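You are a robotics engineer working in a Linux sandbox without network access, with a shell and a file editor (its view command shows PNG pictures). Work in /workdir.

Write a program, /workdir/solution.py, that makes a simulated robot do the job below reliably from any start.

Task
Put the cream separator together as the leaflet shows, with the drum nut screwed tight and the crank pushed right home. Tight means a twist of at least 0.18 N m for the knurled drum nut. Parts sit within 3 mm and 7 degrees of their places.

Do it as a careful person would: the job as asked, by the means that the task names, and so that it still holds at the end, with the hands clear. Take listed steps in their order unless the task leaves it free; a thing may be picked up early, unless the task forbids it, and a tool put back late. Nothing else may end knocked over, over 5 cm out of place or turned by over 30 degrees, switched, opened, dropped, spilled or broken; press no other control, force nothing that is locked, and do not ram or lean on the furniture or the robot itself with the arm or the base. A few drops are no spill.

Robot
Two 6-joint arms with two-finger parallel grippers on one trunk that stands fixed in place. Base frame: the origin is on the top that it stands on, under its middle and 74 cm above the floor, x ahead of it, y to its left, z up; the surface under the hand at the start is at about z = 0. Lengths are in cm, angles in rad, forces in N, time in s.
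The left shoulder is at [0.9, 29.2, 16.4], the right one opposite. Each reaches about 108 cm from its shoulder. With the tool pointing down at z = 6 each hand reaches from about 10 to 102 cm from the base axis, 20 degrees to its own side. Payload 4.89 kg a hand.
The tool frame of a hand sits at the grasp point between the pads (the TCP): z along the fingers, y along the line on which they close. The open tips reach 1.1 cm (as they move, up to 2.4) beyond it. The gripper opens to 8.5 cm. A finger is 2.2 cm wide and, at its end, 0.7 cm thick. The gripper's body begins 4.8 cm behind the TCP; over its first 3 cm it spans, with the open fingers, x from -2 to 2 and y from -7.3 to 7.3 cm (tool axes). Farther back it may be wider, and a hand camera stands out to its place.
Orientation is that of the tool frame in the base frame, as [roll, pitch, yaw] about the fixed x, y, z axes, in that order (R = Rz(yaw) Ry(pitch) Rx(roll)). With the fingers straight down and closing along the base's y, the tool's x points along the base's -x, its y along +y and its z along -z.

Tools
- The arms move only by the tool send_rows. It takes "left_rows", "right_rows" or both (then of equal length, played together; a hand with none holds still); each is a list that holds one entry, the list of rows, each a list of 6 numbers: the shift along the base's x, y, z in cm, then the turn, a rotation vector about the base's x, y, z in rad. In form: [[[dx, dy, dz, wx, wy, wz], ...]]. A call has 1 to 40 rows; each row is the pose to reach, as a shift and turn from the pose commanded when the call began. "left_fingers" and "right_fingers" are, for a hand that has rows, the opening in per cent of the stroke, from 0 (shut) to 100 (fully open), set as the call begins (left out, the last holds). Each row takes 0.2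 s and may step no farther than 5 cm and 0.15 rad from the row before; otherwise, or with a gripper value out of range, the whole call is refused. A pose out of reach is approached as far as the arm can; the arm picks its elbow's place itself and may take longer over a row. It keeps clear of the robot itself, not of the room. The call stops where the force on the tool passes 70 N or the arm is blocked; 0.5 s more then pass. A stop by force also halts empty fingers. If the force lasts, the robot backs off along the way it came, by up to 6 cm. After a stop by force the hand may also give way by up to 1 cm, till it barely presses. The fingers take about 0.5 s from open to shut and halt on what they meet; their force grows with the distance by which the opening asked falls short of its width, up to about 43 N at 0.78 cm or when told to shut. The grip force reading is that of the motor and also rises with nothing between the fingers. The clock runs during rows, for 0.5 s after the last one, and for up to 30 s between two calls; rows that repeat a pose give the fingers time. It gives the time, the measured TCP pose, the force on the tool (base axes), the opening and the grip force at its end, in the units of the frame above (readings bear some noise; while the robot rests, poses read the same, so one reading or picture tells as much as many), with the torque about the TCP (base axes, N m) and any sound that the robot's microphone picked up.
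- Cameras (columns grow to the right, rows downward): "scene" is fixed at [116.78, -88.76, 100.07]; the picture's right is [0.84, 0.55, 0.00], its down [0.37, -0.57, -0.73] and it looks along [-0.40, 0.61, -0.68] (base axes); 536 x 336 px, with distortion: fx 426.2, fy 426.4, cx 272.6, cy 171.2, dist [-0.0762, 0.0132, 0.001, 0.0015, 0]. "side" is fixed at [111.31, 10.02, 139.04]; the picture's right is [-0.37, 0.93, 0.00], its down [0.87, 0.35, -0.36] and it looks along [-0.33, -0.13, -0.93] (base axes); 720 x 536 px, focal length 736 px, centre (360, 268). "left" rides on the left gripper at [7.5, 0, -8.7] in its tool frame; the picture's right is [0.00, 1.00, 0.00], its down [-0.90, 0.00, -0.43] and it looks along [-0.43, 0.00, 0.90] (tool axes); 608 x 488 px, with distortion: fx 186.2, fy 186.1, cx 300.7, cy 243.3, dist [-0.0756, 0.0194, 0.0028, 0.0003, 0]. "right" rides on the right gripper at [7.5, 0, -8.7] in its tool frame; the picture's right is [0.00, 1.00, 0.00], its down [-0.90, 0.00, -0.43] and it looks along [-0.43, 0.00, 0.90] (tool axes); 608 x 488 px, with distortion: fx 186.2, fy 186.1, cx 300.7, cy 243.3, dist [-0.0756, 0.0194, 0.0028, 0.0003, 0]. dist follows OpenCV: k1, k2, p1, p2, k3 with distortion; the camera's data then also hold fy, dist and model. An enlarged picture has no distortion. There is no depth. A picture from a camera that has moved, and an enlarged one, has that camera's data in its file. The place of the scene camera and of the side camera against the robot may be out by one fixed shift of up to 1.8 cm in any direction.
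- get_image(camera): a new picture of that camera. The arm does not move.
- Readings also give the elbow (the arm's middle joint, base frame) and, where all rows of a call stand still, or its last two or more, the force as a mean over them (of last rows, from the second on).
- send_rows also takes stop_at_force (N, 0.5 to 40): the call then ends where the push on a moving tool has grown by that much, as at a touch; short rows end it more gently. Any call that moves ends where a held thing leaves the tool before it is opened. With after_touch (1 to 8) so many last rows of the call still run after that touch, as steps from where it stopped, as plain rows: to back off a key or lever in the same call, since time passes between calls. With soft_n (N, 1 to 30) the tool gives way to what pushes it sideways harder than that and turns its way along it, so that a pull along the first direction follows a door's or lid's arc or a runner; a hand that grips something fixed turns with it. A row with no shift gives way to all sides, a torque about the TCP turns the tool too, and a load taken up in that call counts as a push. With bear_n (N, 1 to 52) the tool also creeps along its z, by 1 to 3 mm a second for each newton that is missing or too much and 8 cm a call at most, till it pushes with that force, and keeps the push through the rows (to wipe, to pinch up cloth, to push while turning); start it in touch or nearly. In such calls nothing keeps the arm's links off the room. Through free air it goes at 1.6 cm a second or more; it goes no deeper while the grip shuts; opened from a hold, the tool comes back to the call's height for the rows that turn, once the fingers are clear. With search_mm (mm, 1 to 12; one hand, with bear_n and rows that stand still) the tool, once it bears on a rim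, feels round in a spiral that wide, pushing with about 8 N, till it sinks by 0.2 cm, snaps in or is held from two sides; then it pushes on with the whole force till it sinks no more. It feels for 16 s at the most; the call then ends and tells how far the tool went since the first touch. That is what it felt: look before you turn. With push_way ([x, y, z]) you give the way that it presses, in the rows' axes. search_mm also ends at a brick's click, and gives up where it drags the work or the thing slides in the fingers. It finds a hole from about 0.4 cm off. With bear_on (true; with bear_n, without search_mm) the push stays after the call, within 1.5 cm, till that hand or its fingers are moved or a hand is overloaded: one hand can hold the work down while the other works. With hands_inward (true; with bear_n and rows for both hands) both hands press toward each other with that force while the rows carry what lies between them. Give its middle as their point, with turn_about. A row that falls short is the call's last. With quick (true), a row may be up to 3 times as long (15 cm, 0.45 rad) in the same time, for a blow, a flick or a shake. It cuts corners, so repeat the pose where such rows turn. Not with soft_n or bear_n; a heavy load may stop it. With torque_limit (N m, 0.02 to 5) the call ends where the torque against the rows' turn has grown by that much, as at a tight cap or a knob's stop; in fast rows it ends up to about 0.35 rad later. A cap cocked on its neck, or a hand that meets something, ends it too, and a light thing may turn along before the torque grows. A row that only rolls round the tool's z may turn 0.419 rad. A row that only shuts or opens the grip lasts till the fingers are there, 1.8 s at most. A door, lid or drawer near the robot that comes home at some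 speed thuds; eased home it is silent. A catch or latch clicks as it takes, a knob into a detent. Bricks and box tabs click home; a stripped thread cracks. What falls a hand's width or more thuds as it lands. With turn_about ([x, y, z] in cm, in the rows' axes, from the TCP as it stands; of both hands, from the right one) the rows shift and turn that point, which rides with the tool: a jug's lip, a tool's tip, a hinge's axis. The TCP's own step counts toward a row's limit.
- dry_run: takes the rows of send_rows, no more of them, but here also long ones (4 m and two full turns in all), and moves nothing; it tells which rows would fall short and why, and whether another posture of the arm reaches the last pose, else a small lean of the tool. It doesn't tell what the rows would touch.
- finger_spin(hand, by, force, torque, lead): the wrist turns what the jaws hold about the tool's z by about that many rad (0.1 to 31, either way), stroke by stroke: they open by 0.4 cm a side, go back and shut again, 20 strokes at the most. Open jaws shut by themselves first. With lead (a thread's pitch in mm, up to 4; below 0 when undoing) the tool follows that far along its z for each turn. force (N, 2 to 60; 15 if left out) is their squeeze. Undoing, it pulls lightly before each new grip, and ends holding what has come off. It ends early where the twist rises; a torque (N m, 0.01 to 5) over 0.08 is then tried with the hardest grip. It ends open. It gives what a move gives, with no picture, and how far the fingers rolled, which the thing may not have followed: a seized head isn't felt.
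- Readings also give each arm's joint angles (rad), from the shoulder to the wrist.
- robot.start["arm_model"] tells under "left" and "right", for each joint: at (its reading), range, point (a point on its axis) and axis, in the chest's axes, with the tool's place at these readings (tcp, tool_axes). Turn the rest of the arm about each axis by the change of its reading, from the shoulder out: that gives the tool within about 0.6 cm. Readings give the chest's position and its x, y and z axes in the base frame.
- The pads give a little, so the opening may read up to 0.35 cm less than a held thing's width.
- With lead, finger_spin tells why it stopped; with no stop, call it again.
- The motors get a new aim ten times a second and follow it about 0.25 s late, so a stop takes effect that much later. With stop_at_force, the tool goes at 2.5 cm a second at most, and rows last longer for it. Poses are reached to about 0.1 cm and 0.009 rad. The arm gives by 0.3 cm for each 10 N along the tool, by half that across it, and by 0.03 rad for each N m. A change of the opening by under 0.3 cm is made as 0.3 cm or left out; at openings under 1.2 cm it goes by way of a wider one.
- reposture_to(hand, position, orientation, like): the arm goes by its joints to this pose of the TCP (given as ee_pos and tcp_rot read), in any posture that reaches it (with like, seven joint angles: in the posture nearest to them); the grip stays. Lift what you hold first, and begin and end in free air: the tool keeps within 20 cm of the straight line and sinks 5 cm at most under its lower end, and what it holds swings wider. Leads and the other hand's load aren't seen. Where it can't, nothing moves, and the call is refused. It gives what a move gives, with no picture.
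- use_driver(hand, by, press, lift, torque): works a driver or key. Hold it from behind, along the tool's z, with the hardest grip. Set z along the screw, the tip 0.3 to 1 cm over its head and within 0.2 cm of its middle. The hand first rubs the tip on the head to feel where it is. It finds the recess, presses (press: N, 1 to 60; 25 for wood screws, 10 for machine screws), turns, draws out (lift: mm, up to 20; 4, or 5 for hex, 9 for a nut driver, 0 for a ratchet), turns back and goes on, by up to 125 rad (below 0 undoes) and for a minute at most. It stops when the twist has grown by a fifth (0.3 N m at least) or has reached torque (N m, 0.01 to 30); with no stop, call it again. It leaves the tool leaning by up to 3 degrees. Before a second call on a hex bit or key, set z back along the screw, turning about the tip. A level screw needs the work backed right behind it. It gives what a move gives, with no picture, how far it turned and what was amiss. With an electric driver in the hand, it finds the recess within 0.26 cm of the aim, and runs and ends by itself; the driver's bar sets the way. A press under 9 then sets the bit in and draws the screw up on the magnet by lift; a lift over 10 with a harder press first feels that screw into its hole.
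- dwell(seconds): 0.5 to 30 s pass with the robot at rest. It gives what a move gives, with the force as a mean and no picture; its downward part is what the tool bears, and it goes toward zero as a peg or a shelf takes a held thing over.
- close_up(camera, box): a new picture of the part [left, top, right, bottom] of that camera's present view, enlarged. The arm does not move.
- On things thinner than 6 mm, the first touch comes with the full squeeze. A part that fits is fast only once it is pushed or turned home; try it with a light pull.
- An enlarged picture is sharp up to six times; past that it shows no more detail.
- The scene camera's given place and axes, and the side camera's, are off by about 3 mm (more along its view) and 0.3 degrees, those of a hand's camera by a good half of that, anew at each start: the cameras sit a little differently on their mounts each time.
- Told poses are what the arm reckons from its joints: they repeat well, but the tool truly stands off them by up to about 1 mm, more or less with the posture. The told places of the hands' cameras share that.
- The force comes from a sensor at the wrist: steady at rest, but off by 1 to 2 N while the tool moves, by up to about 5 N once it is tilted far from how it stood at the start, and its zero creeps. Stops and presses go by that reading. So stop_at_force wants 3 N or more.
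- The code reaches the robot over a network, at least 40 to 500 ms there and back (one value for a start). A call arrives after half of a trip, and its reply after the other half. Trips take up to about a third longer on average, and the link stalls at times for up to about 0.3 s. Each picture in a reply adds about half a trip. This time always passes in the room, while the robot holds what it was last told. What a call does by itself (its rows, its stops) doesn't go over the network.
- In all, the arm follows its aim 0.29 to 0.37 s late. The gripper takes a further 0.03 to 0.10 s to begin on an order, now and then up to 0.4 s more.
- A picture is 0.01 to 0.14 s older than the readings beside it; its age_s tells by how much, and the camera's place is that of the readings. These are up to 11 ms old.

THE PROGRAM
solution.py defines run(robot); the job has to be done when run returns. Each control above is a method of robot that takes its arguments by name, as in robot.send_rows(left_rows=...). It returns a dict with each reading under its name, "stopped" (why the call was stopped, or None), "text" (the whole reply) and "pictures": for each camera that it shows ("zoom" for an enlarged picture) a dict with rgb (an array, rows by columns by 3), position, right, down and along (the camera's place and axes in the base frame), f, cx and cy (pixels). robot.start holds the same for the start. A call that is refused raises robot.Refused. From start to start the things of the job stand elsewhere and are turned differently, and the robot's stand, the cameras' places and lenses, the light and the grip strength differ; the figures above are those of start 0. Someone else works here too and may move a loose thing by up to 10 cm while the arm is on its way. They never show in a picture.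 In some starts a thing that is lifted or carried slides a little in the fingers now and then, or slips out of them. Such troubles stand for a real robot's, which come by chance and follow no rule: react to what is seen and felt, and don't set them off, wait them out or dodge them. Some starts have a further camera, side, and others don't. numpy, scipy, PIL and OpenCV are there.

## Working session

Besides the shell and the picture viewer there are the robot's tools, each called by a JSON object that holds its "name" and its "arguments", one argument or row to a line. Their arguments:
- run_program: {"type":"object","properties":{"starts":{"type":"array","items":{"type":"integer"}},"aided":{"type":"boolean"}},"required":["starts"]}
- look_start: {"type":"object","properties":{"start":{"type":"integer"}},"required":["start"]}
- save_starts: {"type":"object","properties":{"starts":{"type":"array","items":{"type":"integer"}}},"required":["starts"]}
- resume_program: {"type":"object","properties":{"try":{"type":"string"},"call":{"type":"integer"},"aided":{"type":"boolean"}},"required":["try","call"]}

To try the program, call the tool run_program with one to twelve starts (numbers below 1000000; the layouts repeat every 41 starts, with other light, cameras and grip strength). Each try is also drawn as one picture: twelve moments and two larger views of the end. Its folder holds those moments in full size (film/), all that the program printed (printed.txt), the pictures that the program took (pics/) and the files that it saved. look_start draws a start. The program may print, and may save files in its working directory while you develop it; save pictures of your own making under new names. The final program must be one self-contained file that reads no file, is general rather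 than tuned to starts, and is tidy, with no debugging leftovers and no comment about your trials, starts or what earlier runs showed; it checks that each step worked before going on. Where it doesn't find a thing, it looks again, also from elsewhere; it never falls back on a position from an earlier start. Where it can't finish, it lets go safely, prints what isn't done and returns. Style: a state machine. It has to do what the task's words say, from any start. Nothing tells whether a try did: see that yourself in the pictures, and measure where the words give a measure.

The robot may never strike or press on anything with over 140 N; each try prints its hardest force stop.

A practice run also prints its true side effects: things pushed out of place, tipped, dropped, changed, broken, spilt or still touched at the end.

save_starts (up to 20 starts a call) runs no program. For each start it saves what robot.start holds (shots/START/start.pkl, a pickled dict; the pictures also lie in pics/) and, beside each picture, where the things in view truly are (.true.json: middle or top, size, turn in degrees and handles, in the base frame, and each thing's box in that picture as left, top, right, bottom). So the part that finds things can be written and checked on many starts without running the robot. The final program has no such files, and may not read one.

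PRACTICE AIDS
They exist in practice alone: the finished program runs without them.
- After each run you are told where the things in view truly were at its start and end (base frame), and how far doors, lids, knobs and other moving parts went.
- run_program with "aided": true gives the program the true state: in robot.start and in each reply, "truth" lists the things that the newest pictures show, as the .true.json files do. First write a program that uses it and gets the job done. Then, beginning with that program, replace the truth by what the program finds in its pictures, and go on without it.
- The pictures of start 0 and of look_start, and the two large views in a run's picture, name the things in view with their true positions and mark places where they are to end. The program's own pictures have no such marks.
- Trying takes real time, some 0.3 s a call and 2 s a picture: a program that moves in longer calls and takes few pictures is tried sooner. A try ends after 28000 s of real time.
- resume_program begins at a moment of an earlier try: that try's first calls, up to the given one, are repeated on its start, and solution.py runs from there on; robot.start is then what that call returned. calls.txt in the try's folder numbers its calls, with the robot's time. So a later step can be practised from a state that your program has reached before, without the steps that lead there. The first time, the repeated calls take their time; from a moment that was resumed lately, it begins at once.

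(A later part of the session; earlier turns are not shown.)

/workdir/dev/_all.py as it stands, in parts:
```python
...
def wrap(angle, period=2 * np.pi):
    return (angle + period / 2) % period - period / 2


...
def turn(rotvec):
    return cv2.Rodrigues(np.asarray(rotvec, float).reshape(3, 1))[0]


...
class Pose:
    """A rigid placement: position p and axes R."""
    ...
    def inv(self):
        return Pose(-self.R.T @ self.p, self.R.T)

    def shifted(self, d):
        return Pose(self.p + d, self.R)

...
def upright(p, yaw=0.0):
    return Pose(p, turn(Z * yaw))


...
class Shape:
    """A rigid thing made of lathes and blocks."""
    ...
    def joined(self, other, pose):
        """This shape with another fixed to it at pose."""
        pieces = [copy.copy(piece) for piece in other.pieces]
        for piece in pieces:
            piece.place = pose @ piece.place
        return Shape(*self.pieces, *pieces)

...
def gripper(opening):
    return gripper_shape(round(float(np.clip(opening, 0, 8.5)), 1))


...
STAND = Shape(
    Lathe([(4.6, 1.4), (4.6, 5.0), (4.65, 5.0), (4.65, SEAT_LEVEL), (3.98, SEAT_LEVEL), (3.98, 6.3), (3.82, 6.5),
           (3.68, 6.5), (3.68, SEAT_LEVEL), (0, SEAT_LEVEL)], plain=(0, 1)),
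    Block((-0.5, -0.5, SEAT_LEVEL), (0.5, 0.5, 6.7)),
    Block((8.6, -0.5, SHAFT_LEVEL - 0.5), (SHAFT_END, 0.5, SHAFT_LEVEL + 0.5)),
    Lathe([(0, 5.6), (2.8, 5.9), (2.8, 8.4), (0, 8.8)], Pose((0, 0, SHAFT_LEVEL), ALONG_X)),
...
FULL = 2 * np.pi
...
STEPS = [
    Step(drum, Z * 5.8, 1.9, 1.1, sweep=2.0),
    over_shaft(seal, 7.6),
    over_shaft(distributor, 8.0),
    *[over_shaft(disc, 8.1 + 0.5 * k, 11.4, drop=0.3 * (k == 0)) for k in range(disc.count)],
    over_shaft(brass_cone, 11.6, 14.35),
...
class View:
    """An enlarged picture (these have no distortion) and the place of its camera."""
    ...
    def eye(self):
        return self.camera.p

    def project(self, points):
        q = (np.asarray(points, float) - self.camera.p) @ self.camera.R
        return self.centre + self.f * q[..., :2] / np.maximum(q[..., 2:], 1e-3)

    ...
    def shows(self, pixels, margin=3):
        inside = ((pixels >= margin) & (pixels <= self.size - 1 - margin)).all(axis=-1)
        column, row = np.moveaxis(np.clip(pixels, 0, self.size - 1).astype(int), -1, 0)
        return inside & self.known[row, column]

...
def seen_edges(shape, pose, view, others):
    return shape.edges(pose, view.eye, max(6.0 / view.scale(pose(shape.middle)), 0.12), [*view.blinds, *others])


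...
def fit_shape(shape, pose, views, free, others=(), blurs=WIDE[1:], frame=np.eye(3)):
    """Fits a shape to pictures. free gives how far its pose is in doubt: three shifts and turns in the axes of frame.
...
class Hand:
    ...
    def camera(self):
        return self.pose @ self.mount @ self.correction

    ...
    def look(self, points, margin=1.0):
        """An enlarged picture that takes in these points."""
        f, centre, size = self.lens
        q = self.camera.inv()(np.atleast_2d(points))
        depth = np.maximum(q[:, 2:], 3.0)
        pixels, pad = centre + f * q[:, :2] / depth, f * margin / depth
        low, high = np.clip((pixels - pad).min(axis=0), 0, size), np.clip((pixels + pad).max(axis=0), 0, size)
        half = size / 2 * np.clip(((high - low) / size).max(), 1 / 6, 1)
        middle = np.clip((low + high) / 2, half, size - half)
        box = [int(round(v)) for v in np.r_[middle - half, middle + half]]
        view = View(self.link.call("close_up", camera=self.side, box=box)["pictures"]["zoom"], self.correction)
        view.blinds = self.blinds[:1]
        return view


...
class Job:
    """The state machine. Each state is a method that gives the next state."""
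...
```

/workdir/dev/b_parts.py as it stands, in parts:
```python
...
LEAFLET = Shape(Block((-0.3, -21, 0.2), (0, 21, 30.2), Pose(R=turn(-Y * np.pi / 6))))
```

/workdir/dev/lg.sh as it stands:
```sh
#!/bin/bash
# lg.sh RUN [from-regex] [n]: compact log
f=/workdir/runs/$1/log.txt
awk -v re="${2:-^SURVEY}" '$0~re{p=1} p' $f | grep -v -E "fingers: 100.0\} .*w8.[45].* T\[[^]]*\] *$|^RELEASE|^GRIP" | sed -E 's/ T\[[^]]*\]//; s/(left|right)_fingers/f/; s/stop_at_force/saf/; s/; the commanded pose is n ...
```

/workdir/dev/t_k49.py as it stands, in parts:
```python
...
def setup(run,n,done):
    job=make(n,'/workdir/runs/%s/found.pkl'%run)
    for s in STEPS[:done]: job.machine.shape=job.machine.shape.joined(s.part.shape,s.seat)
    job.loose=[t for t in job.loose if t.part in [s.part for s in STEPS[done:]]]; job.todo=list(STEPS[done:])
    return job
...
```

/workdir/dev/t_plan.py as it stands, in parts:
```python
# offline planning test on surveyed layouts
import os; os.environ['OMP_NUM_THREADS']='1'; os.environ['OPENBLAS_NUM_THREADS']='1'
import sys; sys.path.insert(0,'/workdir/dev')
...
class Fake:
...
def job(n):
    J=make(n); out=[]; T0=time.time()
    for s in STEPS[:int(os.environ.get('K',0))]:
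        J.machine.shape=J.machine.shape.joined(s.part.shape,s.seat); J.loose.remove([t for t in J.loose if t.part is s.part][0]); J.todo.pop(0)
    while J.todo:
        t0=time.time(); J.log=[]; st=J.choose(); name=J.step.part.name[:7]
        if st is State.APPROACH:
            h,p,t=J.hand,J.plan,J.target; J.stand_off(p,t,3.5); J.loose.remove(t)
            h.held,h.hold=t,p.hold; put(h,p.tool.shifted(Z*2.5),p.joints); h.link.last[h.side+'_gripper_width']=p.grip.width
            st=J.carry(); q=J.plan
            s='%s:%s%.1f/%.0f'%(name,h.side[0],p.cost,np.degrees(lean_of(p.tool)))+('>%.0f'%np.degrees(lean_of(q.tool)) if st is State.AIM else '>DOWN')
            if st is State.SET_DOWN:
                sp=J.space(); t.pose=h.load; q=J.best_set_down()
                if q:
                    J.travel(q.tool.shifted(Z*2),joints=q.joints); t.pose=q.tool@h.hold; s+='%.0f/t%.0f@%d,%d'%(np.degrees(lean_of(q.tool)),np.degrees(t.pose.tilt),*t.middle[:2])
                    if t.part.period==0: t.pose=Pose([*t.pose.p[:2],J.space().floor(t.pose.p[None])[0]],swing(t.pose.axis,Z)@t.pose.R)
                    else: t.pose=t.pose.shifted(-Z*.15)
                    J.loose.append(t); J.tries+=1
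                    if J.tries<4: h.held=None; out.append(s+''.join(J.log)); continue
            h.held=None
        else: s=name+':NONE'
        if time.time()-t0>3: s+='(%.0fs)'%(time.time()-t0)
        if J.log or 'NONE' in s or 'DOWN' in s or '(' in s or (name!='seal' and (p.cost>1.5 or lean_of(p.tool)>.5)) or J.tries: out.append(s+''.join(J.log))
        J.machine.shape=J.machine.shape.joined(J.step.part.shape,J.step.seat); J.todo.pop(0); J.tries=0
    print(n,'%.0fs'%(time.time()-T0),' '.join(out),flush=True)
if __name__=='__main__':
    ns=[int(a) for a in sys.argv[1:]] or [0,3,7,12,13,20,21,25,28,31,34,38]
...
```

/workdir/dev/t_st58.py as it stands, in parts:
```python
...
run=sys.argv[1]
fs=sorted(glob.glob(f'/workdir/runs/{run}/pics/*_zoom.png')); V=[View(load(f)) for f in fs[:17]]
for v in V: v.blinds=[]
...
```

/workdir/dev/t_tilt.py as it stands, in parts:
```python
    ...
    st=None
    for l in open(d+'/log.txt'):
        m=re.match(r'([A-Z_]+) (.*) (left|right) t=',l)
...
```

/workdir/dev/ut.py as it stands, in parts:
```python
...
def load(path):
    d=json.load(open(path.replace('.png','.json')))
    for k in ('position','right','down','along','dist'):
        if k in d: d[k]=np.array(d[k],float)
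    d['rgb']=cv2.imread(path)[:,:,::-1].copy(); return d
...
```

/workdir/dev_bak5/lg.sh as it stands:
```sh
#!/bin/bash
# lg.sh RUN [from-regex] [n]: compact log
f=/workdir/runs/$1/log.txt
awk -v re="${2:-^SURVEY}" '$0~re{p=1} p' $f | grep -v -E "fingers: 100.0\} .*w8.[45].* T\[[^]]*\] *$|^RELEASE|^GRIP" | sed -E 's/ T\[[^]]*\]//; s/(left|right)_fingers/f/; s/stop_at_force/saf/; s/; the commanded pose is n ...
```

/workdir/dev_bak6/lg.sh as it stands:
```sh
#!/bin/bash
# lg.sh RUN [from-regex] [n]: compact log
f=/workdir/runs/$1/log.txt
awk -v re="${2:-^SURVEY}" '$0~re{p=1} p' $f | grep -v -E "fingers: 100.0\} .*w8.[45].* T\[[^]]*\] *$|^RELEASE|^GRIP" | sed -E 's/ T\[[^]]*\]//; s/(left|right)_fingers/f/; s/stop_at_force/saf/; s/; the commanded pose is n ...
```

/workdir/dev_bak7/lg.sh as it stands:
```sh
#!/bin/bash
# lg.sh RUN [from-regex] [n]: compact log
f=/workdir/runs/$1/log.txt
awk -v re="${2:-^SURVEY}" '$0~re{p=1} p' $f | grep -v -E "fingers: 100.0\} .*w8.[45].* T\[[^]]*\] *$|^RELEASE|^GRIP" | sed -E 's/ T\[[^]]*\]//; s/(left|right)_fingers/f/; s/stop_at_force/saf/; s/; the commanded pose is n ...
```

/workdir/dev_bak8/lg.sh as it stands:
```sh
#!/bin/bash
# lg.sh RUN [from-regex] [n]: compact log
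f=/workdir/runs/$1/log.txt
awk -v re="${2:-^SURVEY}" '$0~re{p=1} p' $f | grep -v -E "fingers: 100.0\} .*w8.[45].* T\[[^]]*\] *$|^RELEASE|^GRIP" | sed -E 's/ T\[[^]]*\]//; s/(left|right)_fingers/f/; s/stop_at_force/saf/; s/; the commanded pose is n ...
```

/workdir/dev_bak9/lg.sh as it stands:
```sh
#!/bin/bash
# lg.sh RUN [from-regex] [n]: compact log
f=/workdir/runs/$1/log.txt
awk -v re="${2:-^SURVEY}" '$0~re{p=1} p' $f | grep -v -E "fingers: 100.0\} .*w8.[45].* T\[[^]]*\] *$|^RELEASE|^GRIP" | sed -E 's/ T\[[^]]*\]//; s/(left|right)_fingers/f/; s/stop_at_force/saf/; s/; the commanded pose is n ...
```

```bash
cd /workdir/dev; cat > t_pipe.py <<'E'
import os; os.environ['OMP_NUM_THREADS']='1'; os.environ['OPENBLAS_NUM_THREADS']='1'
from t_plan import *
import re,glob,json
def events(run):
    R='/workdir/runs/'+run
    calls=[int(l.split()[0]) for l in open(R+'/calls.txt') if 'close_up' in l]
    pics=sorted(glob.glob(R+'/pics/*_zoom.png'),key=lambda f:int(f.split('/')[-1].split('_')[0]))
    assert len(calls)==len(pics),(run,len(calls),len(pics))
    ev=[]
    for l in open(R+'/log.txt'):
        m=re.match(r'([A-Z_]+) (.*?) ?(left|right) t=\d+ c(\d+)',l)
        if m: ev.append(dict(state=m[1],part=m[2],hand=m[3],c=int(m[4]),lines=[]))
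        elif ev: ev[-1]['lines'].append(l)
    for e,n in zip(ev,ev[1:]+[dict(c=10**9)]): e['pics']=[p for c,p in zip(calls,pics) if e['c']<c<=n['c']]
    return ev
H=Job(Fake(0)).hands[0]
def view(f,opening=8.5):
    d=json.load(open(f[:-4]+'.json')); d['rgb']=cv2.imread(f)[:,:,::-1]; v=View(d); v.scene=v.eye[2]>80
    if not v.scene: v.blinds=[(gripper(opening),v.camera@H.mount.inv())]
    return v
def fits(e,name):
    for l in e['lines']:
        m=re.match(r' +fit %s s([\d.]+) n(\d+) d\[.*?\] -> \[(.*?)\] y(-?\d+) t([\d.]+)'%name,l)
        if m: yield float(m[1]),upright(np.array(eval(m[3])),np.radians(float(m[4]))),float(m[5])
def profile(part,pose,views):
    pipe=Shape(*part.shape.pieces[1:]); out=[]
    for yaw in np.arange(0,FULL,0.15):
        f=fit_shape(pipe,pose@Pose(R=turn(Z*yaw)),views,(0.04,0.04,0.04,0,0,0.05),[(part.core,pose)],(0.25,0.12,0.06),pose.R)
        out.append(f)
    return out
def show(v,shape,pose,others=()):
    im=v.rgb[:,:,::-1].copy()
    for p in v.project(pose(seen_edges(shape,pose,v,others)[0])): cv2.circle(im,tuple(int(x) for x in p),2,(0,255,0),-1)
    return im
def one(a):
    run,part=a[0],(steel_spout,cream_spout)[a[1]]
    try: ev=events(run)
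    except Exception as x: return None
    for e in ev:
        if e['state']=='APPROACH' and e['part']==part.name and e['pics']:
            F=list(fits(e,part.name))
            if not F or F[0][2]>8: continue
            vs=[view(p) for p in e['pics'][:1]]; t0=time.time()
            pose=fit_shape(part.core,F[0][1],vs,(.2,.2,.1,.05,.05,0)).pose
            P=sorted(profile(part,pose,vs),key=lambda f:-f.support*f.count/(f.count+20)); b=P[0]
            r=next(f for f in P if abs(wrap(f.pose.yaw-b.pose.yaw))>.4)
            s='%s %s off %4.0f best %.2f n%3d | rival %4.0f %.2f n%3d  %.1fs'%(run,part.name[:5],np.degrees(wrap(b.pose.yaw-F[0][1].yaw)),b.support,b.count,np.degrees(wrap(r.pose.yaw-b.pose.yaw)),r.support,r.count,time.time()-t0)
            im=show(vs[0],part.shape,b.pose); cv2.putText(im,run,(5,30),0,1,(0,255,255),2); cv2.imwrite('/tmp/pp_%d_%s.jpg'%(a[1],run),im)
            return s
if __name__=='__main__':
    runs=[r.split('/')[-1] for r in sorted(glob.glob('/workdir/runs/04[2456]_*'))]
    for s in Pool(2).imap(one,[(r,k) for k in map(int,sys.argv[1:]) for r in runs]):
        if s: print(s,flush=True)
E
time python3 t_pipe.py 0 2>&1 | tail -45; python3 ut.py /tmp/a.png 8 0.33 /tmp/pp_0_*.jpg
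```

```text
042_start42 steel off   -0 best 0.54 n 59 | rival -179 0.22 n 36  0.4s
042_start46 steel off   -0 best 0.61 n 23 | rival  102 0.12 n 43  0.4s
042_start50 steel off -103 best 0.29 n 32 | rival  104 0.19 n 59  0.4s
042_start53 steel off   -1 best 0.59 n 28 | rival -180 0.47 n 23  0.4s
042_start57 steel off    0 best 0.44 n 41 | rival   85 0.28 n 32  0.4s
042_start59 steel off   -0 best 0.48 n 58 | rival -162 0.19 n 27  0.4s
044_start43 steel off   90 best 0.65 n 31 | rival  -91 0.14 n 61  0.4s
044_start45 steel off   -0 best 0.58 n 58 | rival  164 0.16 n 27  0.4s
044_start47 steel off    0 best 0.72 n 32 | rival -176 0.11 n 36  0.4s
044_start49 steel off    0 best 0.41 n 60 | rival -172 0.17 n 30  0.4s
044_start52 steel off    0 best 0.51 n 60 | rival   72 0.11 n 59  0.4s
044_start54 steel off   -0 best 0.65 n 23 | rival  102 0.10 n 44  0.4s
044_start55 steel off   -0 best 0.73 n 28 | rival  143 0.51 n 14  0.4s
044_start56 steel off   -0 best 0.54 n 56 | rival  179 0.34 n 16  0.4s
044_start60 steel off   -0 best 0.69 n 27 | rival   79 0.10 n 27  0.4s
044_start63 steel off   -0 best 0.71 n 27 | rival -177 0.51 n 20  0.4s
045_start64 steel off   -0 best 0.55 n 61 | rival   94 0.28 n 34  0.4s
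045_start65 steel off   -1 best 0.52 n 30 | rival   98 0.14 n 42  0.4s
045_start67 steel off    1 best 0.46 n 32 | rival   88 0.12 n 47  0.4s
045_start68 steel off    0 best 0.57 n 60 | rival  -29 0.26 n 52  0.4s
045_start70 steel off    0 best 0.66 n 23 | rival  102 0.14 n 43  0.4s
045_start71 steel off    0 best 0.43 n 38 | rival   86 0.20 n 39  0.4s
045_start73 steel off    0 best 0.53 n 30 | rival  103 0.17 n 44  0.4s
045_start74 steel off   -0 best 0.56 n 49 | rival   91 0.34 n 38  0.4s
045_start76 steel off   -0 best 0.75 n 27 | rival  103 0.10 n 43  0.4s
045_start77 steel off  -15 best 0.68 n 50 | rival  -71 0.32 n 38  0.4s
046_start78 steel off    0 best 0.58 n 61 | rival   84 0.12 n 61  0.4s
046_start79 steel off  173 best 0.51 n 36 | rival -173 0.19 n 35  0.4s
046_start80 steel off   -1 best 0.45 n 26 | rival  102 0.20 n 44  0.4s
046_start82 steel off    1 best 0.54 n 61 | rival   91 0.14 n 52  0.4s
046_start83 steel off   -0 best 0.58 n 59 | rival -179 0.25 n 35  0.4s
046_start85 steel off    0 best 0.58 n 59 | rival  -25 0.11 n 42  0.4s
046_start87 steel off -175 best 0.56 n 28 | rival -158 0.13 n 33  0.4s
046_start89 steel off   76 best 0.75 n 23 | rival  -76 0.35 n 36  0.4s
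046_start91 steel off -132 best 0.43 n 22 | rival  108 0.20 n 57  0.4s
046_start93 steel off  -92 best 0.72 n 38 | rival   65 0.16 n 56  0.4s
real	0m7.561s
user	0m14.347s
sys	0m0.139s
```

View /tmp/a.png

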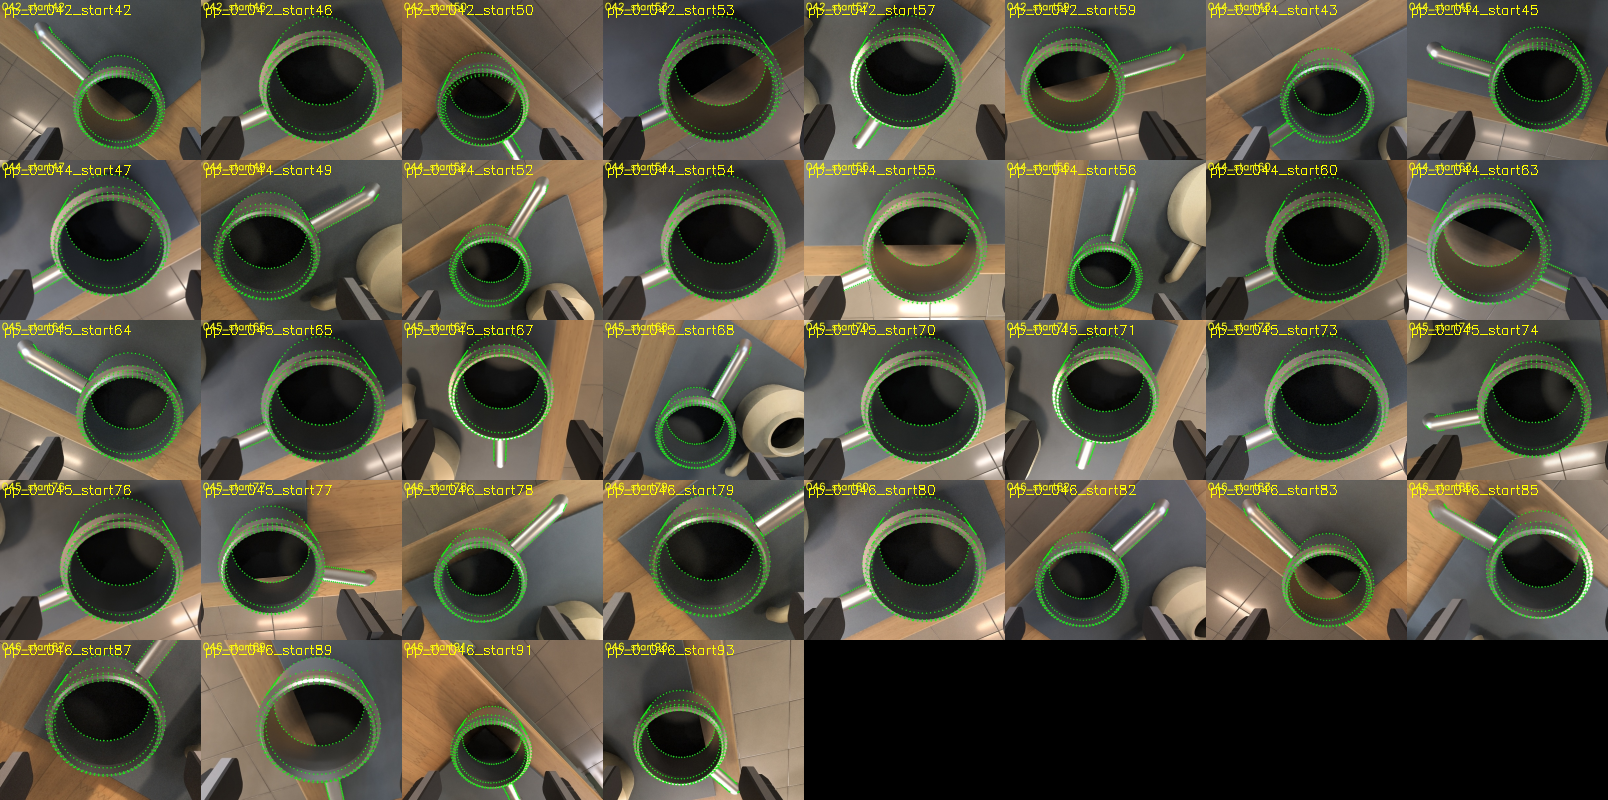

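```bash
cd /workdir/dev; grep -n "^LEAFLET" -A4 b_parts.py; cat > t_panel.py <<'E'
from t_pipe import *
def one(run):
    R='/workdir/runs/'+run
    try: th=pickle.load(open(R+'/found.pkl','rb'))
    except Exception: return
    L=[Pose(p,Rm) for nm,p,Rm,s in th if nm=='leaflet'][0]@LEAFLET.pieces[0].place; b=LEAFLET.pieces[0]
    ax=np.argsort(b.high-b.low); print(run,b.low,b.high) if run.endswith('78') else 0
    best=None
    for f in sorted(glob.glob(R+'/pics/*_zoom.json')):
        d=json.load(open(f)); d['rgb']=np.zeros((488,608,3) if d['position'][2]<80 else (336,536,3),np.uint8); v=View(d)
        C=L(CORN); px=v.project(C)
        if v.shows(px,0).all() and ((C-v.eye)@v.camera.axis>5).all():
            a=abs(cv2.contourArea(px.astype(np.float32)))*(1 if d['position'][2]<80 else .999)
            if best is None or a>best[0]: best=a,f,px
    if best:
        im=cv2.warpPerspective(cv2.imread(best[1][:-5]+'.png'),cv2.getPerspectiveTransform(best[2].astype(np.float32),np.float32([[0,0],[260,0],[260,260],[0,260]])),(260,260))
        cv2.imwrite('/tmp/pn_%s.jpg'%run[4:],im)
b=LEAFLET.pieces[0]; print(b.low,b.high,b.place.p,b.place.R.round(2))
E
python3 t_panel.py
```

```text
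99:LEAFLET = Shape(Block((-0.3, -21, 0.2), (0, 21, 30.2), Pose(R=turn(-Y * np.pi / 6))))
[ -0.3 -21.    0.2] [ 0.  21.  30.2] [0. 0. 0.] [[ 0.87  0.   -0.5 ]
 [ 0.    1.    0.  ]
 [ 0.5   0.    0.87]]
```

```bash
cd /workdir/dev; cat >> t_panel.py <<'E'
CORN=np.array([(0,12.5,9.5),(0,21,9.5),(0,21,1),(0,12.5,1)],float)
runs=[r.split('/')[-1] for r in sorted(glob.glob('/workdir/runs/04[2456]_*'))]
Pool(2).map(one,runs)
E
rm -f /tmp/pn_*; python3 t_panel.py; python3 ut.py /tmp/a.png 8 0.75 /tmp/pn_*.jpg; ls /workdir/pics/leaflet*
```

```text
[ -0.3 -21.    0.2] [ 0.  21.  30.2] [0. 0. 0.] [[ 0.87  0.   -0.5 ]
 [ 0.    1.    0.  ]
 [ 0.5   0.    0.87]]
046_start78 [ -0.3 -21.    0.2] [ 0.  21.  30.2]
/workdir/pics/leaflet0.png
```

View /tmp/a.png

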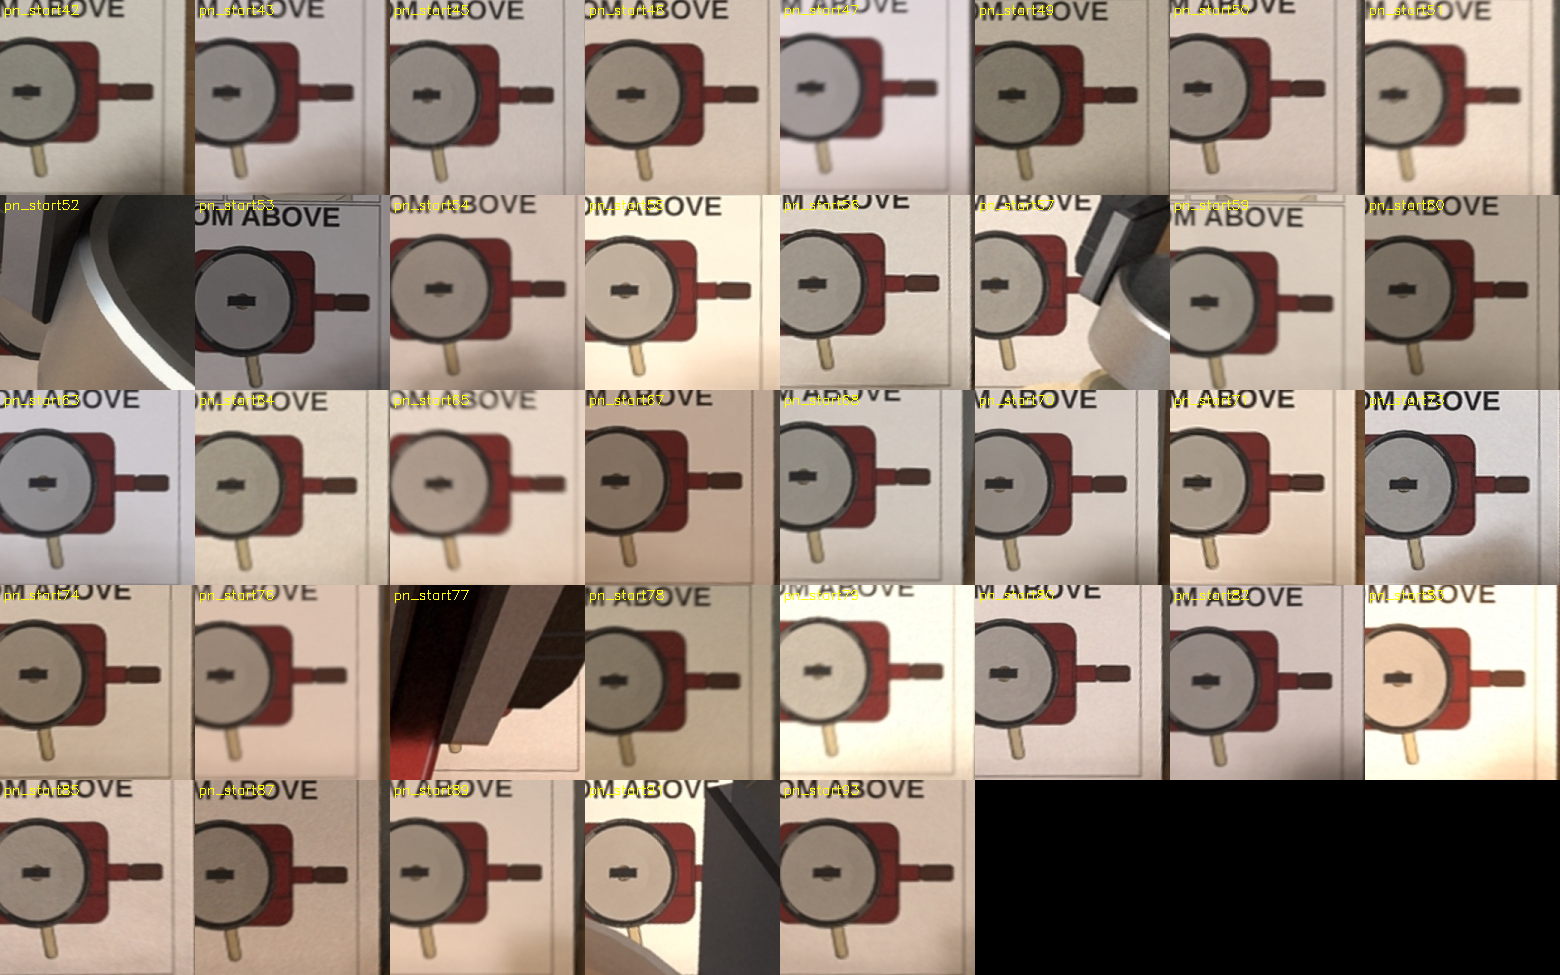

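```bash
cd /workdir/dev; sed -i 's/CORN=.*/CORN=np.array([(0,8.5,10),(0,17.5,10),(0,17.5,1),(0,8.5,1)],float)/' t_panel.py; rm -f /tmp/pn_*; python3 t_panel.py >/dev/null; python3 ut.py /tmp/a.png 10 0.55 /tmp/pn_*.jpg
```

```text
(no output)
```

View /tmp/a.png

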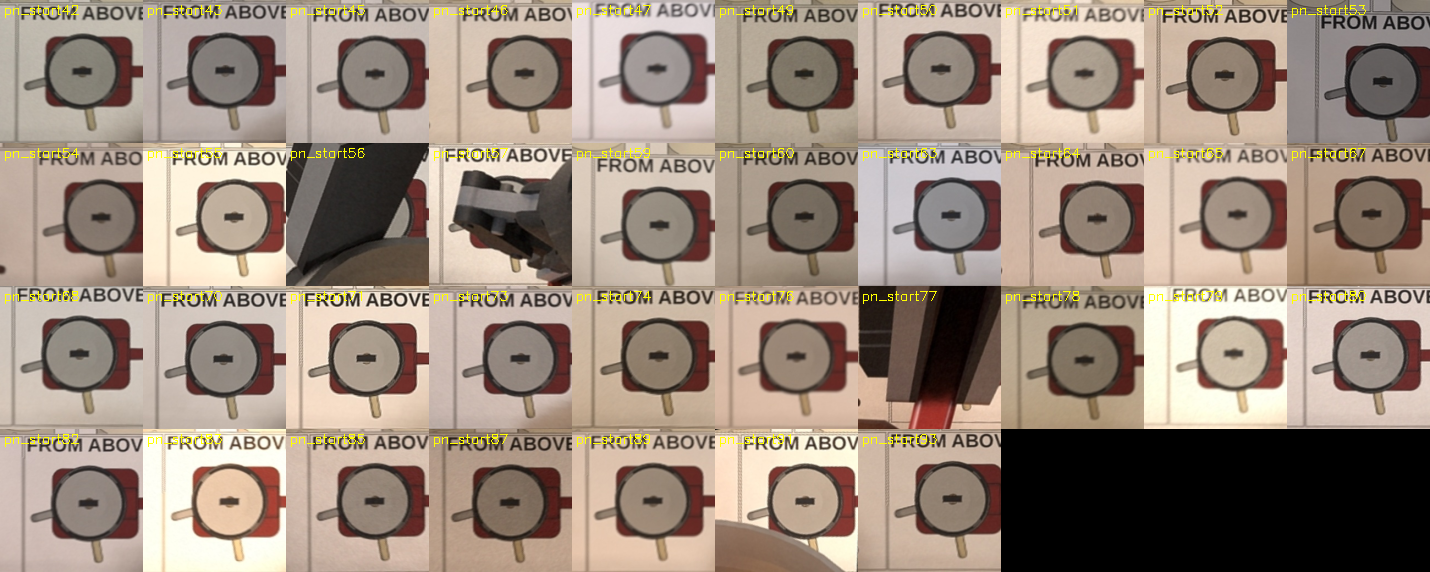

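```bash
cd /workdir/dev; cat > t_pipe2.py <<'E'
from t_pipe import *
def views_of(e,opening=8.5):
    err=[np.array(eval(m[1])) for l in e['lines'] for m in [re.match(r' +onlook 1 (\[.*?\])',l)] if m]
    vs=[]; blinds=[]
    for p in e['pics']:
        v=view(p,opening)
        if v.scene:
            if not err: continue
            v.camera=v.camera.shifted(-err[0]); v.blinds=blinds
        else: blinds=v.blinds
        vs.append(v)
    return vs
def machine_upto(part):
    s=STAND
    for st in STEPS:
        if st.part is part: return s,st
        s=s.joined(st.part.shape,st.seat)
def one(a):
    run,part=a[0],(steel_spout,cream_spout)[a[1]]
    try: ev=events(run)
    except Exception as x: return None
    out=[]
    for e in ev:
        if e['state'] in('CHECK','INSPECT') and e['part']==part.name and e['pics'] and len(out)<2:
            M=list(fits(e,'machine'))
            if not M: continue
            ms,st=machine_upto(part); mp=M[0][1]; vs=views_of(e); pipe=Shape(*part.shape.pieces[1:])
            pose=fit_shape(part.core,mp@st.seat,vs,(.08,.08,.2,.03,.03,0),[(ms,mp)]).pose; oth=[(ms,mp),(part.core,pose)]
            P=[fit_shape(pipe,pose@Pose(R=turn(Z*yaw)),vs,(0.04,0.04,0.04,0,0,0.05),oth,(0.25,0.12,0.06),pose.R) for yaw in np.arange(0,FULL,0.15)]
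            h=P[0]; P.sort(key=lambda f:-f.support*f.count/(f.count+20)); b=P[0]
            r=next(f for f in P if abs(wrap(f.pose.yaw-b.pose.yaw))>.4)
            each=' '.join('%.2f/%d'%(f.support,f.count) for v in vs for f in [fit_shape(pipe,pose,[v],(0.04,0.04,0.04,0,0,0.05),oth,(0.25,0.12,0.06),pose.R)])
            D=lambda f:np.degrees(wrap(f.pose.yaw-pose.yaw))
            out.append('%s %s %s here %3.0f %.2f n%3d (%s) | best %4.0f %.2f n%3d | rival %4.0f %.2f n%3d'%(run[1:3]+run[9:],part.name[:2],e['state'][:2],D(h),h.support,h.count,each,D(b),b.support,b.count,D(r),r.support,r.count))
    return '\n'.join(out)
if __name__=='__main__':
    runs=[r.split('/')[-1] for r in sorted(glob.glob('/workdir/runs/04[2456]_*'))]
    for s in Pool(2).imap(one,[(r,k) for k in map(int,sys.argv[1:]) for r in runs]):
        if s: print(s,flush=True)
E
time python3 t_pipe2.py 0 1 2>&1 | tail -90
```

```text
4242 st CH here   1 0.61 n 58 (0.61/58 0.00/0) | best    1 0.61 n 58 | rival  152 0.20 n 46
4246 st CH here   0 0.34 n 60 (0.31/33 0.39/27) | best    0 0.34 n 60 | rival  -31 0.16 n 63
4250 st CH here  -1 0.03 n 70 (0.05/45 0.00/26) | best -107 0.46 n 55 | rival  102 0.10 n 77
4253 st CH here   2 0.29 n 78 (0.51/38 0.25/40) | best    2 0.29 n 78 | rival  -26 0.11 n 84
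4257 st CH here   1 0.40 n 86 (0.69/44 0.27/42) | best    1 0.40 n 86 | rival  145 0.18 n 57
4259 st CH here   1 0.56 n 70 (0.67/58 0.07/12) | best    1 0.56 n 70 | rival -172 0.10 n 51
4443 st CH here  -1 0.04 n 75 (0.01/57 0.12/18) | best   86 0.49 n 45 | rival -114 0.13 n 64
4445 st CH here   1 0.42 n 85 (0.54/54 0.43/30) | best    1 0.42 n 85 | rival   55 0.11 n 83
4447 st CH here  -0 0.47 n 62 (0.49/24 0.59/38) | best   -0 0.47 n 62 | rival  -25 0.09 n 76
4449 st CH here  -0 0.54 n 79 (0.60/61 0.37/18) | best   -0 0.54 n 79 | rival -105 0.09 n 57
4452 st CH here   1 0.50 n 87 (0.39/52 0.66/35) | best    1 0.50 n 87 | rival  137 0.23 n 52
4454 st CH here  -1 0.34 n 60 (0.57/26 0.54/34) | best   -1 0.34 n 60 | rival   82 0.08 n 82
4455 st CH here   1 0.38 n 72 (0.40/44 0.35/28) | best    1 0.38 n 72 | rival   57 0.11 n 70
4456 st CH here   0 0.51 n 56 (0.50/44 0.45/12) | best    0 0.51 n 56 | rival -179 0.12 n 43
4460 st CH here  -1 0.29 n 66 (0.35/38 0.21/28) | best   -1 0.29 n 66 | rival  174 0.15 n 53
4463 st CH here   1 0.42 n 88 (0.59/52 0.35/36) | best    1 0.42 n 88 | rival  151 0.24 n 23
4564 st CH here   0 0.59 n 75 (0.66/60 0.49/14) | best    0 0.59 n 75 | rival  153 0.11 n 33
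4565 st CH here   1 0.44 n 86 (0.51/55 0.35/32) | best    1 0.44 n 86 | rival   77 0.13 n 73
4567 st CH here   0 0.53 n 92 (0.74/58 0.37/34) | best    0 0.53 n 92 | rival  -63 0.24 n 77
4568 st CH here  -2 0.36 n 69 (0.34/36 0.35/34) | best   -2 0.36 n 69 | rival   79 0.21 n 74
4570 st CH here   2 0.61 n 78 (0.77/53 0.62/23) | best    2 0.61 n 78 | rival  -45 0.14 n 69
4571 st CH here  -0 0.43 n 60 (0.65/26 0.55/34) | best   -0 0.43 n 60 | rival  130 0.14 n 85
4573 st CH here   0 0.35 n 64 (0.51/38 0.53/26) | best    0 0.35 n 64 | rival -180 0.13 n 23
4574 st CH here   0 0.49 n 87 (0.58/60 0.60/27) | best    0 0.49 n 87 | rival -177 0.12 n 42
4576 st CH here   0 0.22 n 62 (0.45/30 0.22/32) | best   -4 0.25 n 66 | rival  -38 0.13 n 51
4577 st CH here  -1 0.15 n 94 (0.15/60 0.22/34) | best  -14 0.61 n 92 | rival -162 0.18 n 72
4678 st CH here   1 0.53 n 63 (0.58/42 0.48/20) | best    1 0.53 n 63 | rival  145 0.12 n 59
4679 st IN here  -4 0.05 n151 (0.01/34 0.11/42 0.02/37 0.02/38) | best  -26 0.08 n151 | rival  149 0.07 n 62
4679 st IN here  -4 0.04 n150 (0.02/34 0.06/40 0.01/40 0.02/38) | best  -26 0.08 n152 | rival -164 0.06 n109
4680 st CH here   0 0.39 n 71 (0.37/33 0.55/36) | best    0 0.39 n 71 | rival  -34 0.05 n 79
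4682 st CH here  -1 0.45 n 44 (0.59/29 0.38/14) | best   -1 0.45 n 44 | rival -101 0.12 n 82
4683 st CH here  -1 0.36 n 79 (0.47/59 0.13/20) | best   -1 0.36 n 79 | rival   80 0.14 n 93
4685 st CH here   0 0.62 n 57 (0.64/44 0.75/13) | best    0 0.62 n 57 | rival  150 0.19 n 57
4687 st CH here  -1 0.06 n 93 (0.10/53 0.04/40) | best -167 0.54 n 26 | rival    9 0.10 n 90
4689 st CH here  -2 0.07 n 97 (0.08/60 0.05/37) | best   71 0.48 n 85 | rival  -20 0.11 n 92
4691 st CH here   2 0.03 n 74 (0.04/44 0.02/30) | best -128 0.37 n 58 | rival  102 0.16 n 76
4693 st CH here   2 0.02 n 56 (0.02/56 0.00/0) | best  -94 0.44 n 71 | rival  -40 0.12 n 72
4242 cr CH here  -1 0.71 n 81 (0.70/50 0.86/31) | best   -1 0.71 n 81 | rival   77 0.18 n 90
4246 cr CH here  -2 0.40 n 86 (0.27/50 0.72/36) | best   -2 0.40 n 86 | rival  -83 0.29 n 80
4250 cr CH here   0 0.73 n 94 (0.77/58 0.72/36) | best    0 0.73 n 94 | rival  147 0.09 n 66
4253 cr CH here   1 0.71 n 87 (0.75/48 0.66/39) | best    1 0.71 n 87 | rival -104 0.25 n 80
4257 cr CH here   2 0.19 n 88 (0.33/50 0.42/40) | best  -82 0.23 n 88 | rival   -7 0.20 n 84
4259 cr CH here  -0 0.52 n 89 (0.76/61 0.21/27) | best   -0 0.53 n 89 | rival  -86 0.27 n 71
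4443 cr CH here  -0 0.64 n 70 (0.87/45 0.75/25) | best   -0 0.64 n 70 | rival   23 0.21 n 73
4445 cr CH here   0 0.43 n 81 (0.68/46 0.60/36) | best    0 0.43 n 81 | rival  -55 0.16 n 54
4447 cr CH here   1 0.63 n 86 (0.64/48 0.77/38) | best    1 0.63 n 86 | rival  -87 0.28 n 94
4449 cr CH here  -0 0.66 n 95 (0.71/62 0.62/33) | best   -0 0.66 n 95 | rival  -84 0.24 n 80
4452 cr CH here  -0 0.59 n 71 (0.57/45 0.67/26) | best   -0 0.59 n 71 | rival  -94 0.17 n 60
4454 cr CH here   2 0.60 n 80 (0.46/45 0.81/35) | best    2 0.60 n 80 | rival  -80 0.20 n 71
4455 cr CH here  -0 0.56 n 88 (0.62/46 0.58/42) | best   -0 0.57 n 87 | rival  -80 0.16 n 69
4456 cr CH here  -0 0.51 n 92 (0.79/62 0.51/32) | best   -0 0.51 n 92 | rival  -86 0.24 n 61
4460 cr CH here  -1 0.49 n 97 (0.27/50 0.78/47) | best   -1 0.49 n 97 | rival  -85 0.24 n 75
4463 cr CH here  -0 0.55 n 68 (0.84/45 0.21/21) | best   -0 0.55 n 68 | rival  -85 0.22 n 80
4564 cr CH here  -0 0.65 n 84 (0.61/46 0.70/38) | best   -0 0.65 n 84 | rival  151 0.24 n 56
4565 cr CH here  -1 0.47 n102 (0.71/57 0.28/46) | best   -1 0.47 n102 | rival -142 0.18 n 50
4567 cr CH here   0 0.62 n 95 (0.81/63 0.76/32) | best    0 0.62 n 95 | rival   28 0.16 n 72
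4568 cr CH here   0 0.65 n 65 (0.63/47 0.70/18) | best    0 0.65 n 65 | rival   80 0.16 n 78
4570 cr CH here   0 0.61 n 89 (0.64/44 0.66/45) | best    0 0.61 n 88 | rival  -81 0.21 n 64
4571 cr CH here   0 0.72 n 78 (0.86/38 0.66/40) | best    0 0.72 n 78 | rival   84 0.19 n 85
4573 cr CH here  -1 0.41 n 78 (0.32/50 0.68/28) | best   -1 0.42 n 78 | rival  -83 0.28 n 74
4574 cr CH here  -0 0.62 n 87 (0.59/47 0.81/40) | best   -0 0.62 n 87 | rival  -86 0.21 n 84
4576 cr CH here  -0 0.01 n 95 (0.00/48 0.02/47) | best   53 0.47 n 89 | rival   80 0.25 n 89
4577 cr CH here  -0 0.72 n 93 (0.86/61 0.58/32) | best   -0 0.72 n 93 | rival -100 0.19 n 80
4678 cr CH here  -0 0.76 n 90 (0.81/60 0.68/30) | best   -0 0.76 n 90 | rival  -50 0.17 n 63
4679 cr CH here   0 0.33 n 83 (0.57/45 0.48/39) | best    0 0.33 n 83 | rival  106 0.12 n 52
4680 cr CH here   1 0.54 n 82 (0.51/44 0.74/38) | best    1 0.54 n 82 | rival  -80 0.23 n 73
4682 cr CH here   0 0.71 n 91 (0.77/62 0.66/29) | best    0 0.71 n 91 | rival   85 0.17 n 93
4683 cr CH here  -0 0.55 n100 (0.74/63 0.44/37) | best   -0 0.55 n100 | rival  -79 0.22 n 83
4685 cr CH here   0 0.76 n100 (0.76/61 0.77/39) | best    0 0.76 n100 | rival  -83 0.26 n 86
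4687 cr CH here   1 0.26 n 83 (0.45/45 0.68/38) | best    7 0.35 n 82 | rival -114 0.13 n 61
4689 cr CH here  -0 0.50 n 91 (0.56/48 0.60/44) | best   -0 0.50 n 91 | rival   79 0.12 n 94
4691 cr CH here   0 0.40 n 72 (0.37/50 0.53/22) | best    0 0.40 n 72 | rival  145 0.23 n 69
4693 cr CH here  -1 0.36 n 79 (0.54/45 0.14/34) | best   -1 0.36 n 79 | rival   55 0.19 n 60
real	0m51.383s
user	1m40.700s
sys	0m0.243s
```

```bash
cd /workdir/dev; python3 t_pipe.py 1 2>&1 | awk '{ if ($4>3 || $4<-3 || $6<0.4) print }'; grep -n "^WIDE" c_vis.py; grep -n "\.core\|cored" *.py | grep -v "^e[0-9]\|^t_\|^_all\|^e_fix" | cut -c1-170
```

```text
042_start50 cream off   -0 best 0.36 n 50 | rival -180 0.12 n 35  0.4s
044_start55 cream off    0 best 0.38 n 50 | rival -180 0.13 n 36  0.3s
045_start76 cream off   57 best 0.87 n 38 | rival -179 0.27 n 47  0.4s
046_start91 cream off   -0 best 0.33 n 50 | rival -179 0.14 n 37  0.4s
5:WIDE = (0.4, 0.2, 0.1, 0.05, 0.025)  # blurs for a fit from a rough guess
b_table.py:44:                 period=0.0, cored=False):
b_table.py:47:        self.core = Shape(shape.pieces[0]) if cored else None
b_table.py:67:stand = Part("stand", STAND, "any", period=FULL, cored=True)
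b_table.py:94:steel_spout = Part("steel spout", STEEL_SPOUT, rights=50, period=FULL, cored=True, grips=[
b_table.py:96:cream_spout = Part("cream spout", CREAM_SPOUT, rights=50, period=FULL, cored=True, grips=[
f_find.py:121:        period = FULL if lying else 0 if part.core else part.period
f_find.py:132:    return turns(part, tilts, np.arange(0, part.period - 0.01, np.pi / 4) if part.period and not part.core else (0.0,))
f_find.py:137:    shape, peaks = part.core or part.shape, []
f_find.py:163:               or (part.period and not part.core and abs(pose.R[:, 0] @ other.R[:, 0]) < 0.8) for other in found):
f_find.py:250:    if part.core:
f_find.py:251:        pose = best_turn(part, fit_shape(part.core, pose, views, (0.4, 0.4, 0.1, 0, 0, 0), blurs=(0.25, 0.12)).pose, views)
f_find.py:342:                if part.core:
f_find.py:343:                    pose = best_turn(part, fit_shape(part.core, pose, tops, ANY_WAY, blurs=(0.3, 0.15)).pose, tops)
```

```bash
cd /workdir/dev; W=200 ./lg.sh 046_start89 "^CHOOSE crank" 200 | grep -v " fit \|onlook\|{f:\|saf" | head -60
```

```text
CHOOSE crank right t=1108 c414
 plan right cost 19.61 lean 1 [50.03,-7.45,3.47] j [0.4,0.4,2.0,2.4,1.6,2.0] cpu 18.1
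APPROACH crank right t=1108 c414
 plan right cost 19.59 lean 0 [50.16,-7.41,3.41] j [0.4,0.4,2.0,2.4,1.6,2.0] cpu 18.3
CARRY crank right t=1168 c422
 plan right cost 19.59 lean 0 [50.16,-7.41,3.41] j [0.4,0.4,2.0,2.4,1.6,2.0] cpu 0.0
SET_DOWN crank right t=1168 c422
crank: put down to be taken anew
CHOOSE crank right t=1200 c428
 plan right cost 12.59 lean 45 [49.03,-6.5,3.5] j [0.3,0.7,1.4,1.4,1.3,0.2] cpu 6.8
APPROACH crank right t=1200 c428
 plan right cost 12.48 lean 45 [48.03,-6.51,3.52] j [0.3,0.7,1.4,1.4,1.3,0.2] cpu 7.2
CARRY crank right t=1234 c437
 plan right cost 12.48 lean 45 [48.03,-6.51,3.52] j [0.3,0.7,1.4,1.4,1.3,0.2] cpu 0.0
SET_DOWN crank right t=1234 c437
crank: put down to be taken anew
CHOOSE crank right t=1253 c442
 plan left cost 4.14 lean 13 [44.35,-6.12,4.13] j [0.6,0.4,2.0,2.6,1.5,-0.4] cpu 1.9
APPROACH crank left t=1261 c443
 plan left cost 10.46 lean 35 [47.06,-12.07,5.14] j [0.9,0.8,1.3,1.9,2.1,1.4] cpu 5.6
CARRY crank left t=1284 c451
 plan left cost 10.46 lean 35 [47.06,-12.07,5.14] j [0.9,0.8,1.3,1.9,2.1,1.4] cpu 0.0
SET_DOWN crank left t=1284 c451
crank: put down to be taken anew
CHOOSE crank left t=1295 c456
 plan left cost 3.49 lean 13 [44.51,-6.03,4.14] j [0.6,0.4,2.0,2.6,1.5,-0.4] cpu 1.6
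APPROACH crank left t=1295 c456
 plan left cost 10.47 lean 35 [46.97,-12.05,5.14] j [0.9,0.8,1.4,1.9,2.1,1.4] cpu 5.2
CARRY crank left t=1319 c464
 plan left cost 10.47 lean 35 [46.97,-12.05,5.14] j [0.9,0.8,1.4,1.9,2.1,1.4] cpu 0.0
SET_DOWN crank left t=1319 c464
crank: put down to be taken anew
CHOOSE crank left t=1330 c469
 plan left cost 3.71 lean 13 [44.55,-6.11,4.17] j [0.6,0.5,1.9,2.6,1.5,-0.4] cpu 1.7
APPROACH crank left t=1330 c469
 plan left cost 10.46 lean 35 [47.1,-12.07,5.14] j [0.9,0.8,1.3,1.9,2.1,1.4] cpu 4.9
CARRY crank left t=1354 c477
 plan left cost 10.46 lean 35 [47.1,-12.07,5.14] j [0.9,0.8,1.3,1.9,2.1,1.4] cpu 0.0
SET_DOWN crank left t=1354 c477
crank: put down to be taken anew
CHOOSE crank left t=1366 c482
 plan left cost 3.56 lean 13 [44.45,-6.12,4.15] j [0.6,0.4,2.0,2.6,1.5,-0.4] cpu 2.0
APPROACH crank left t=1366 c482
 plan left cost 10.47 lean 35 [47.01,-12.14,5.14] j [0.9,0.8,1.3,1.9,2.1,1.4] cpu 6.1
CARRY crank left t=1391 c490
 plan left cost 10.47 lean 35 [47.01,-12.14,5.14] j [0.9,0.8,1.3,1.9,2.1,1.4] cpu 0.0
SET_DOWN crank left t=1391 c490
crank: put down to be taken anew
CHOOSE crank left t=1402 c495
 plan left cost 3.70 lean 13 [44.55,-6.08,4.18] j [0.6,0.5,1.9,2.6,1.5,-0.4] cpu 1.7
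APPROACH crank left t=1402 c495
 plan left cost 10.46 lean 35 [47.04,-12.01,5.14] j [0.9,0.8,1.4,1.9,2.1,1.4] cpu 5.3
CARRY crank left t=1427 c503
 plan left cost 10.46 lean 35 [47.04,-12.01,5.14] j [0.9,0.8,1.4,1.9,2.1,1.4] cpu 0.0
SET_DOWN crank left t=1427 c503
crank: put down to be taken anew
CHOOSE crank left t=1438 c508
 plan left cost 3.66 lean 12 [44.42,-6.1,4.18] j [0.6,0.4,1.9,2.6,1.5,-0.4] cpu 1.6
APPROACH crank left t=1438 c508
 plan left cost 10.46 lean 35 [47.01,-12.06,5.14] j [0.9,0.8,1.3,1.9,2.1,1.4] cpu 4.9
```

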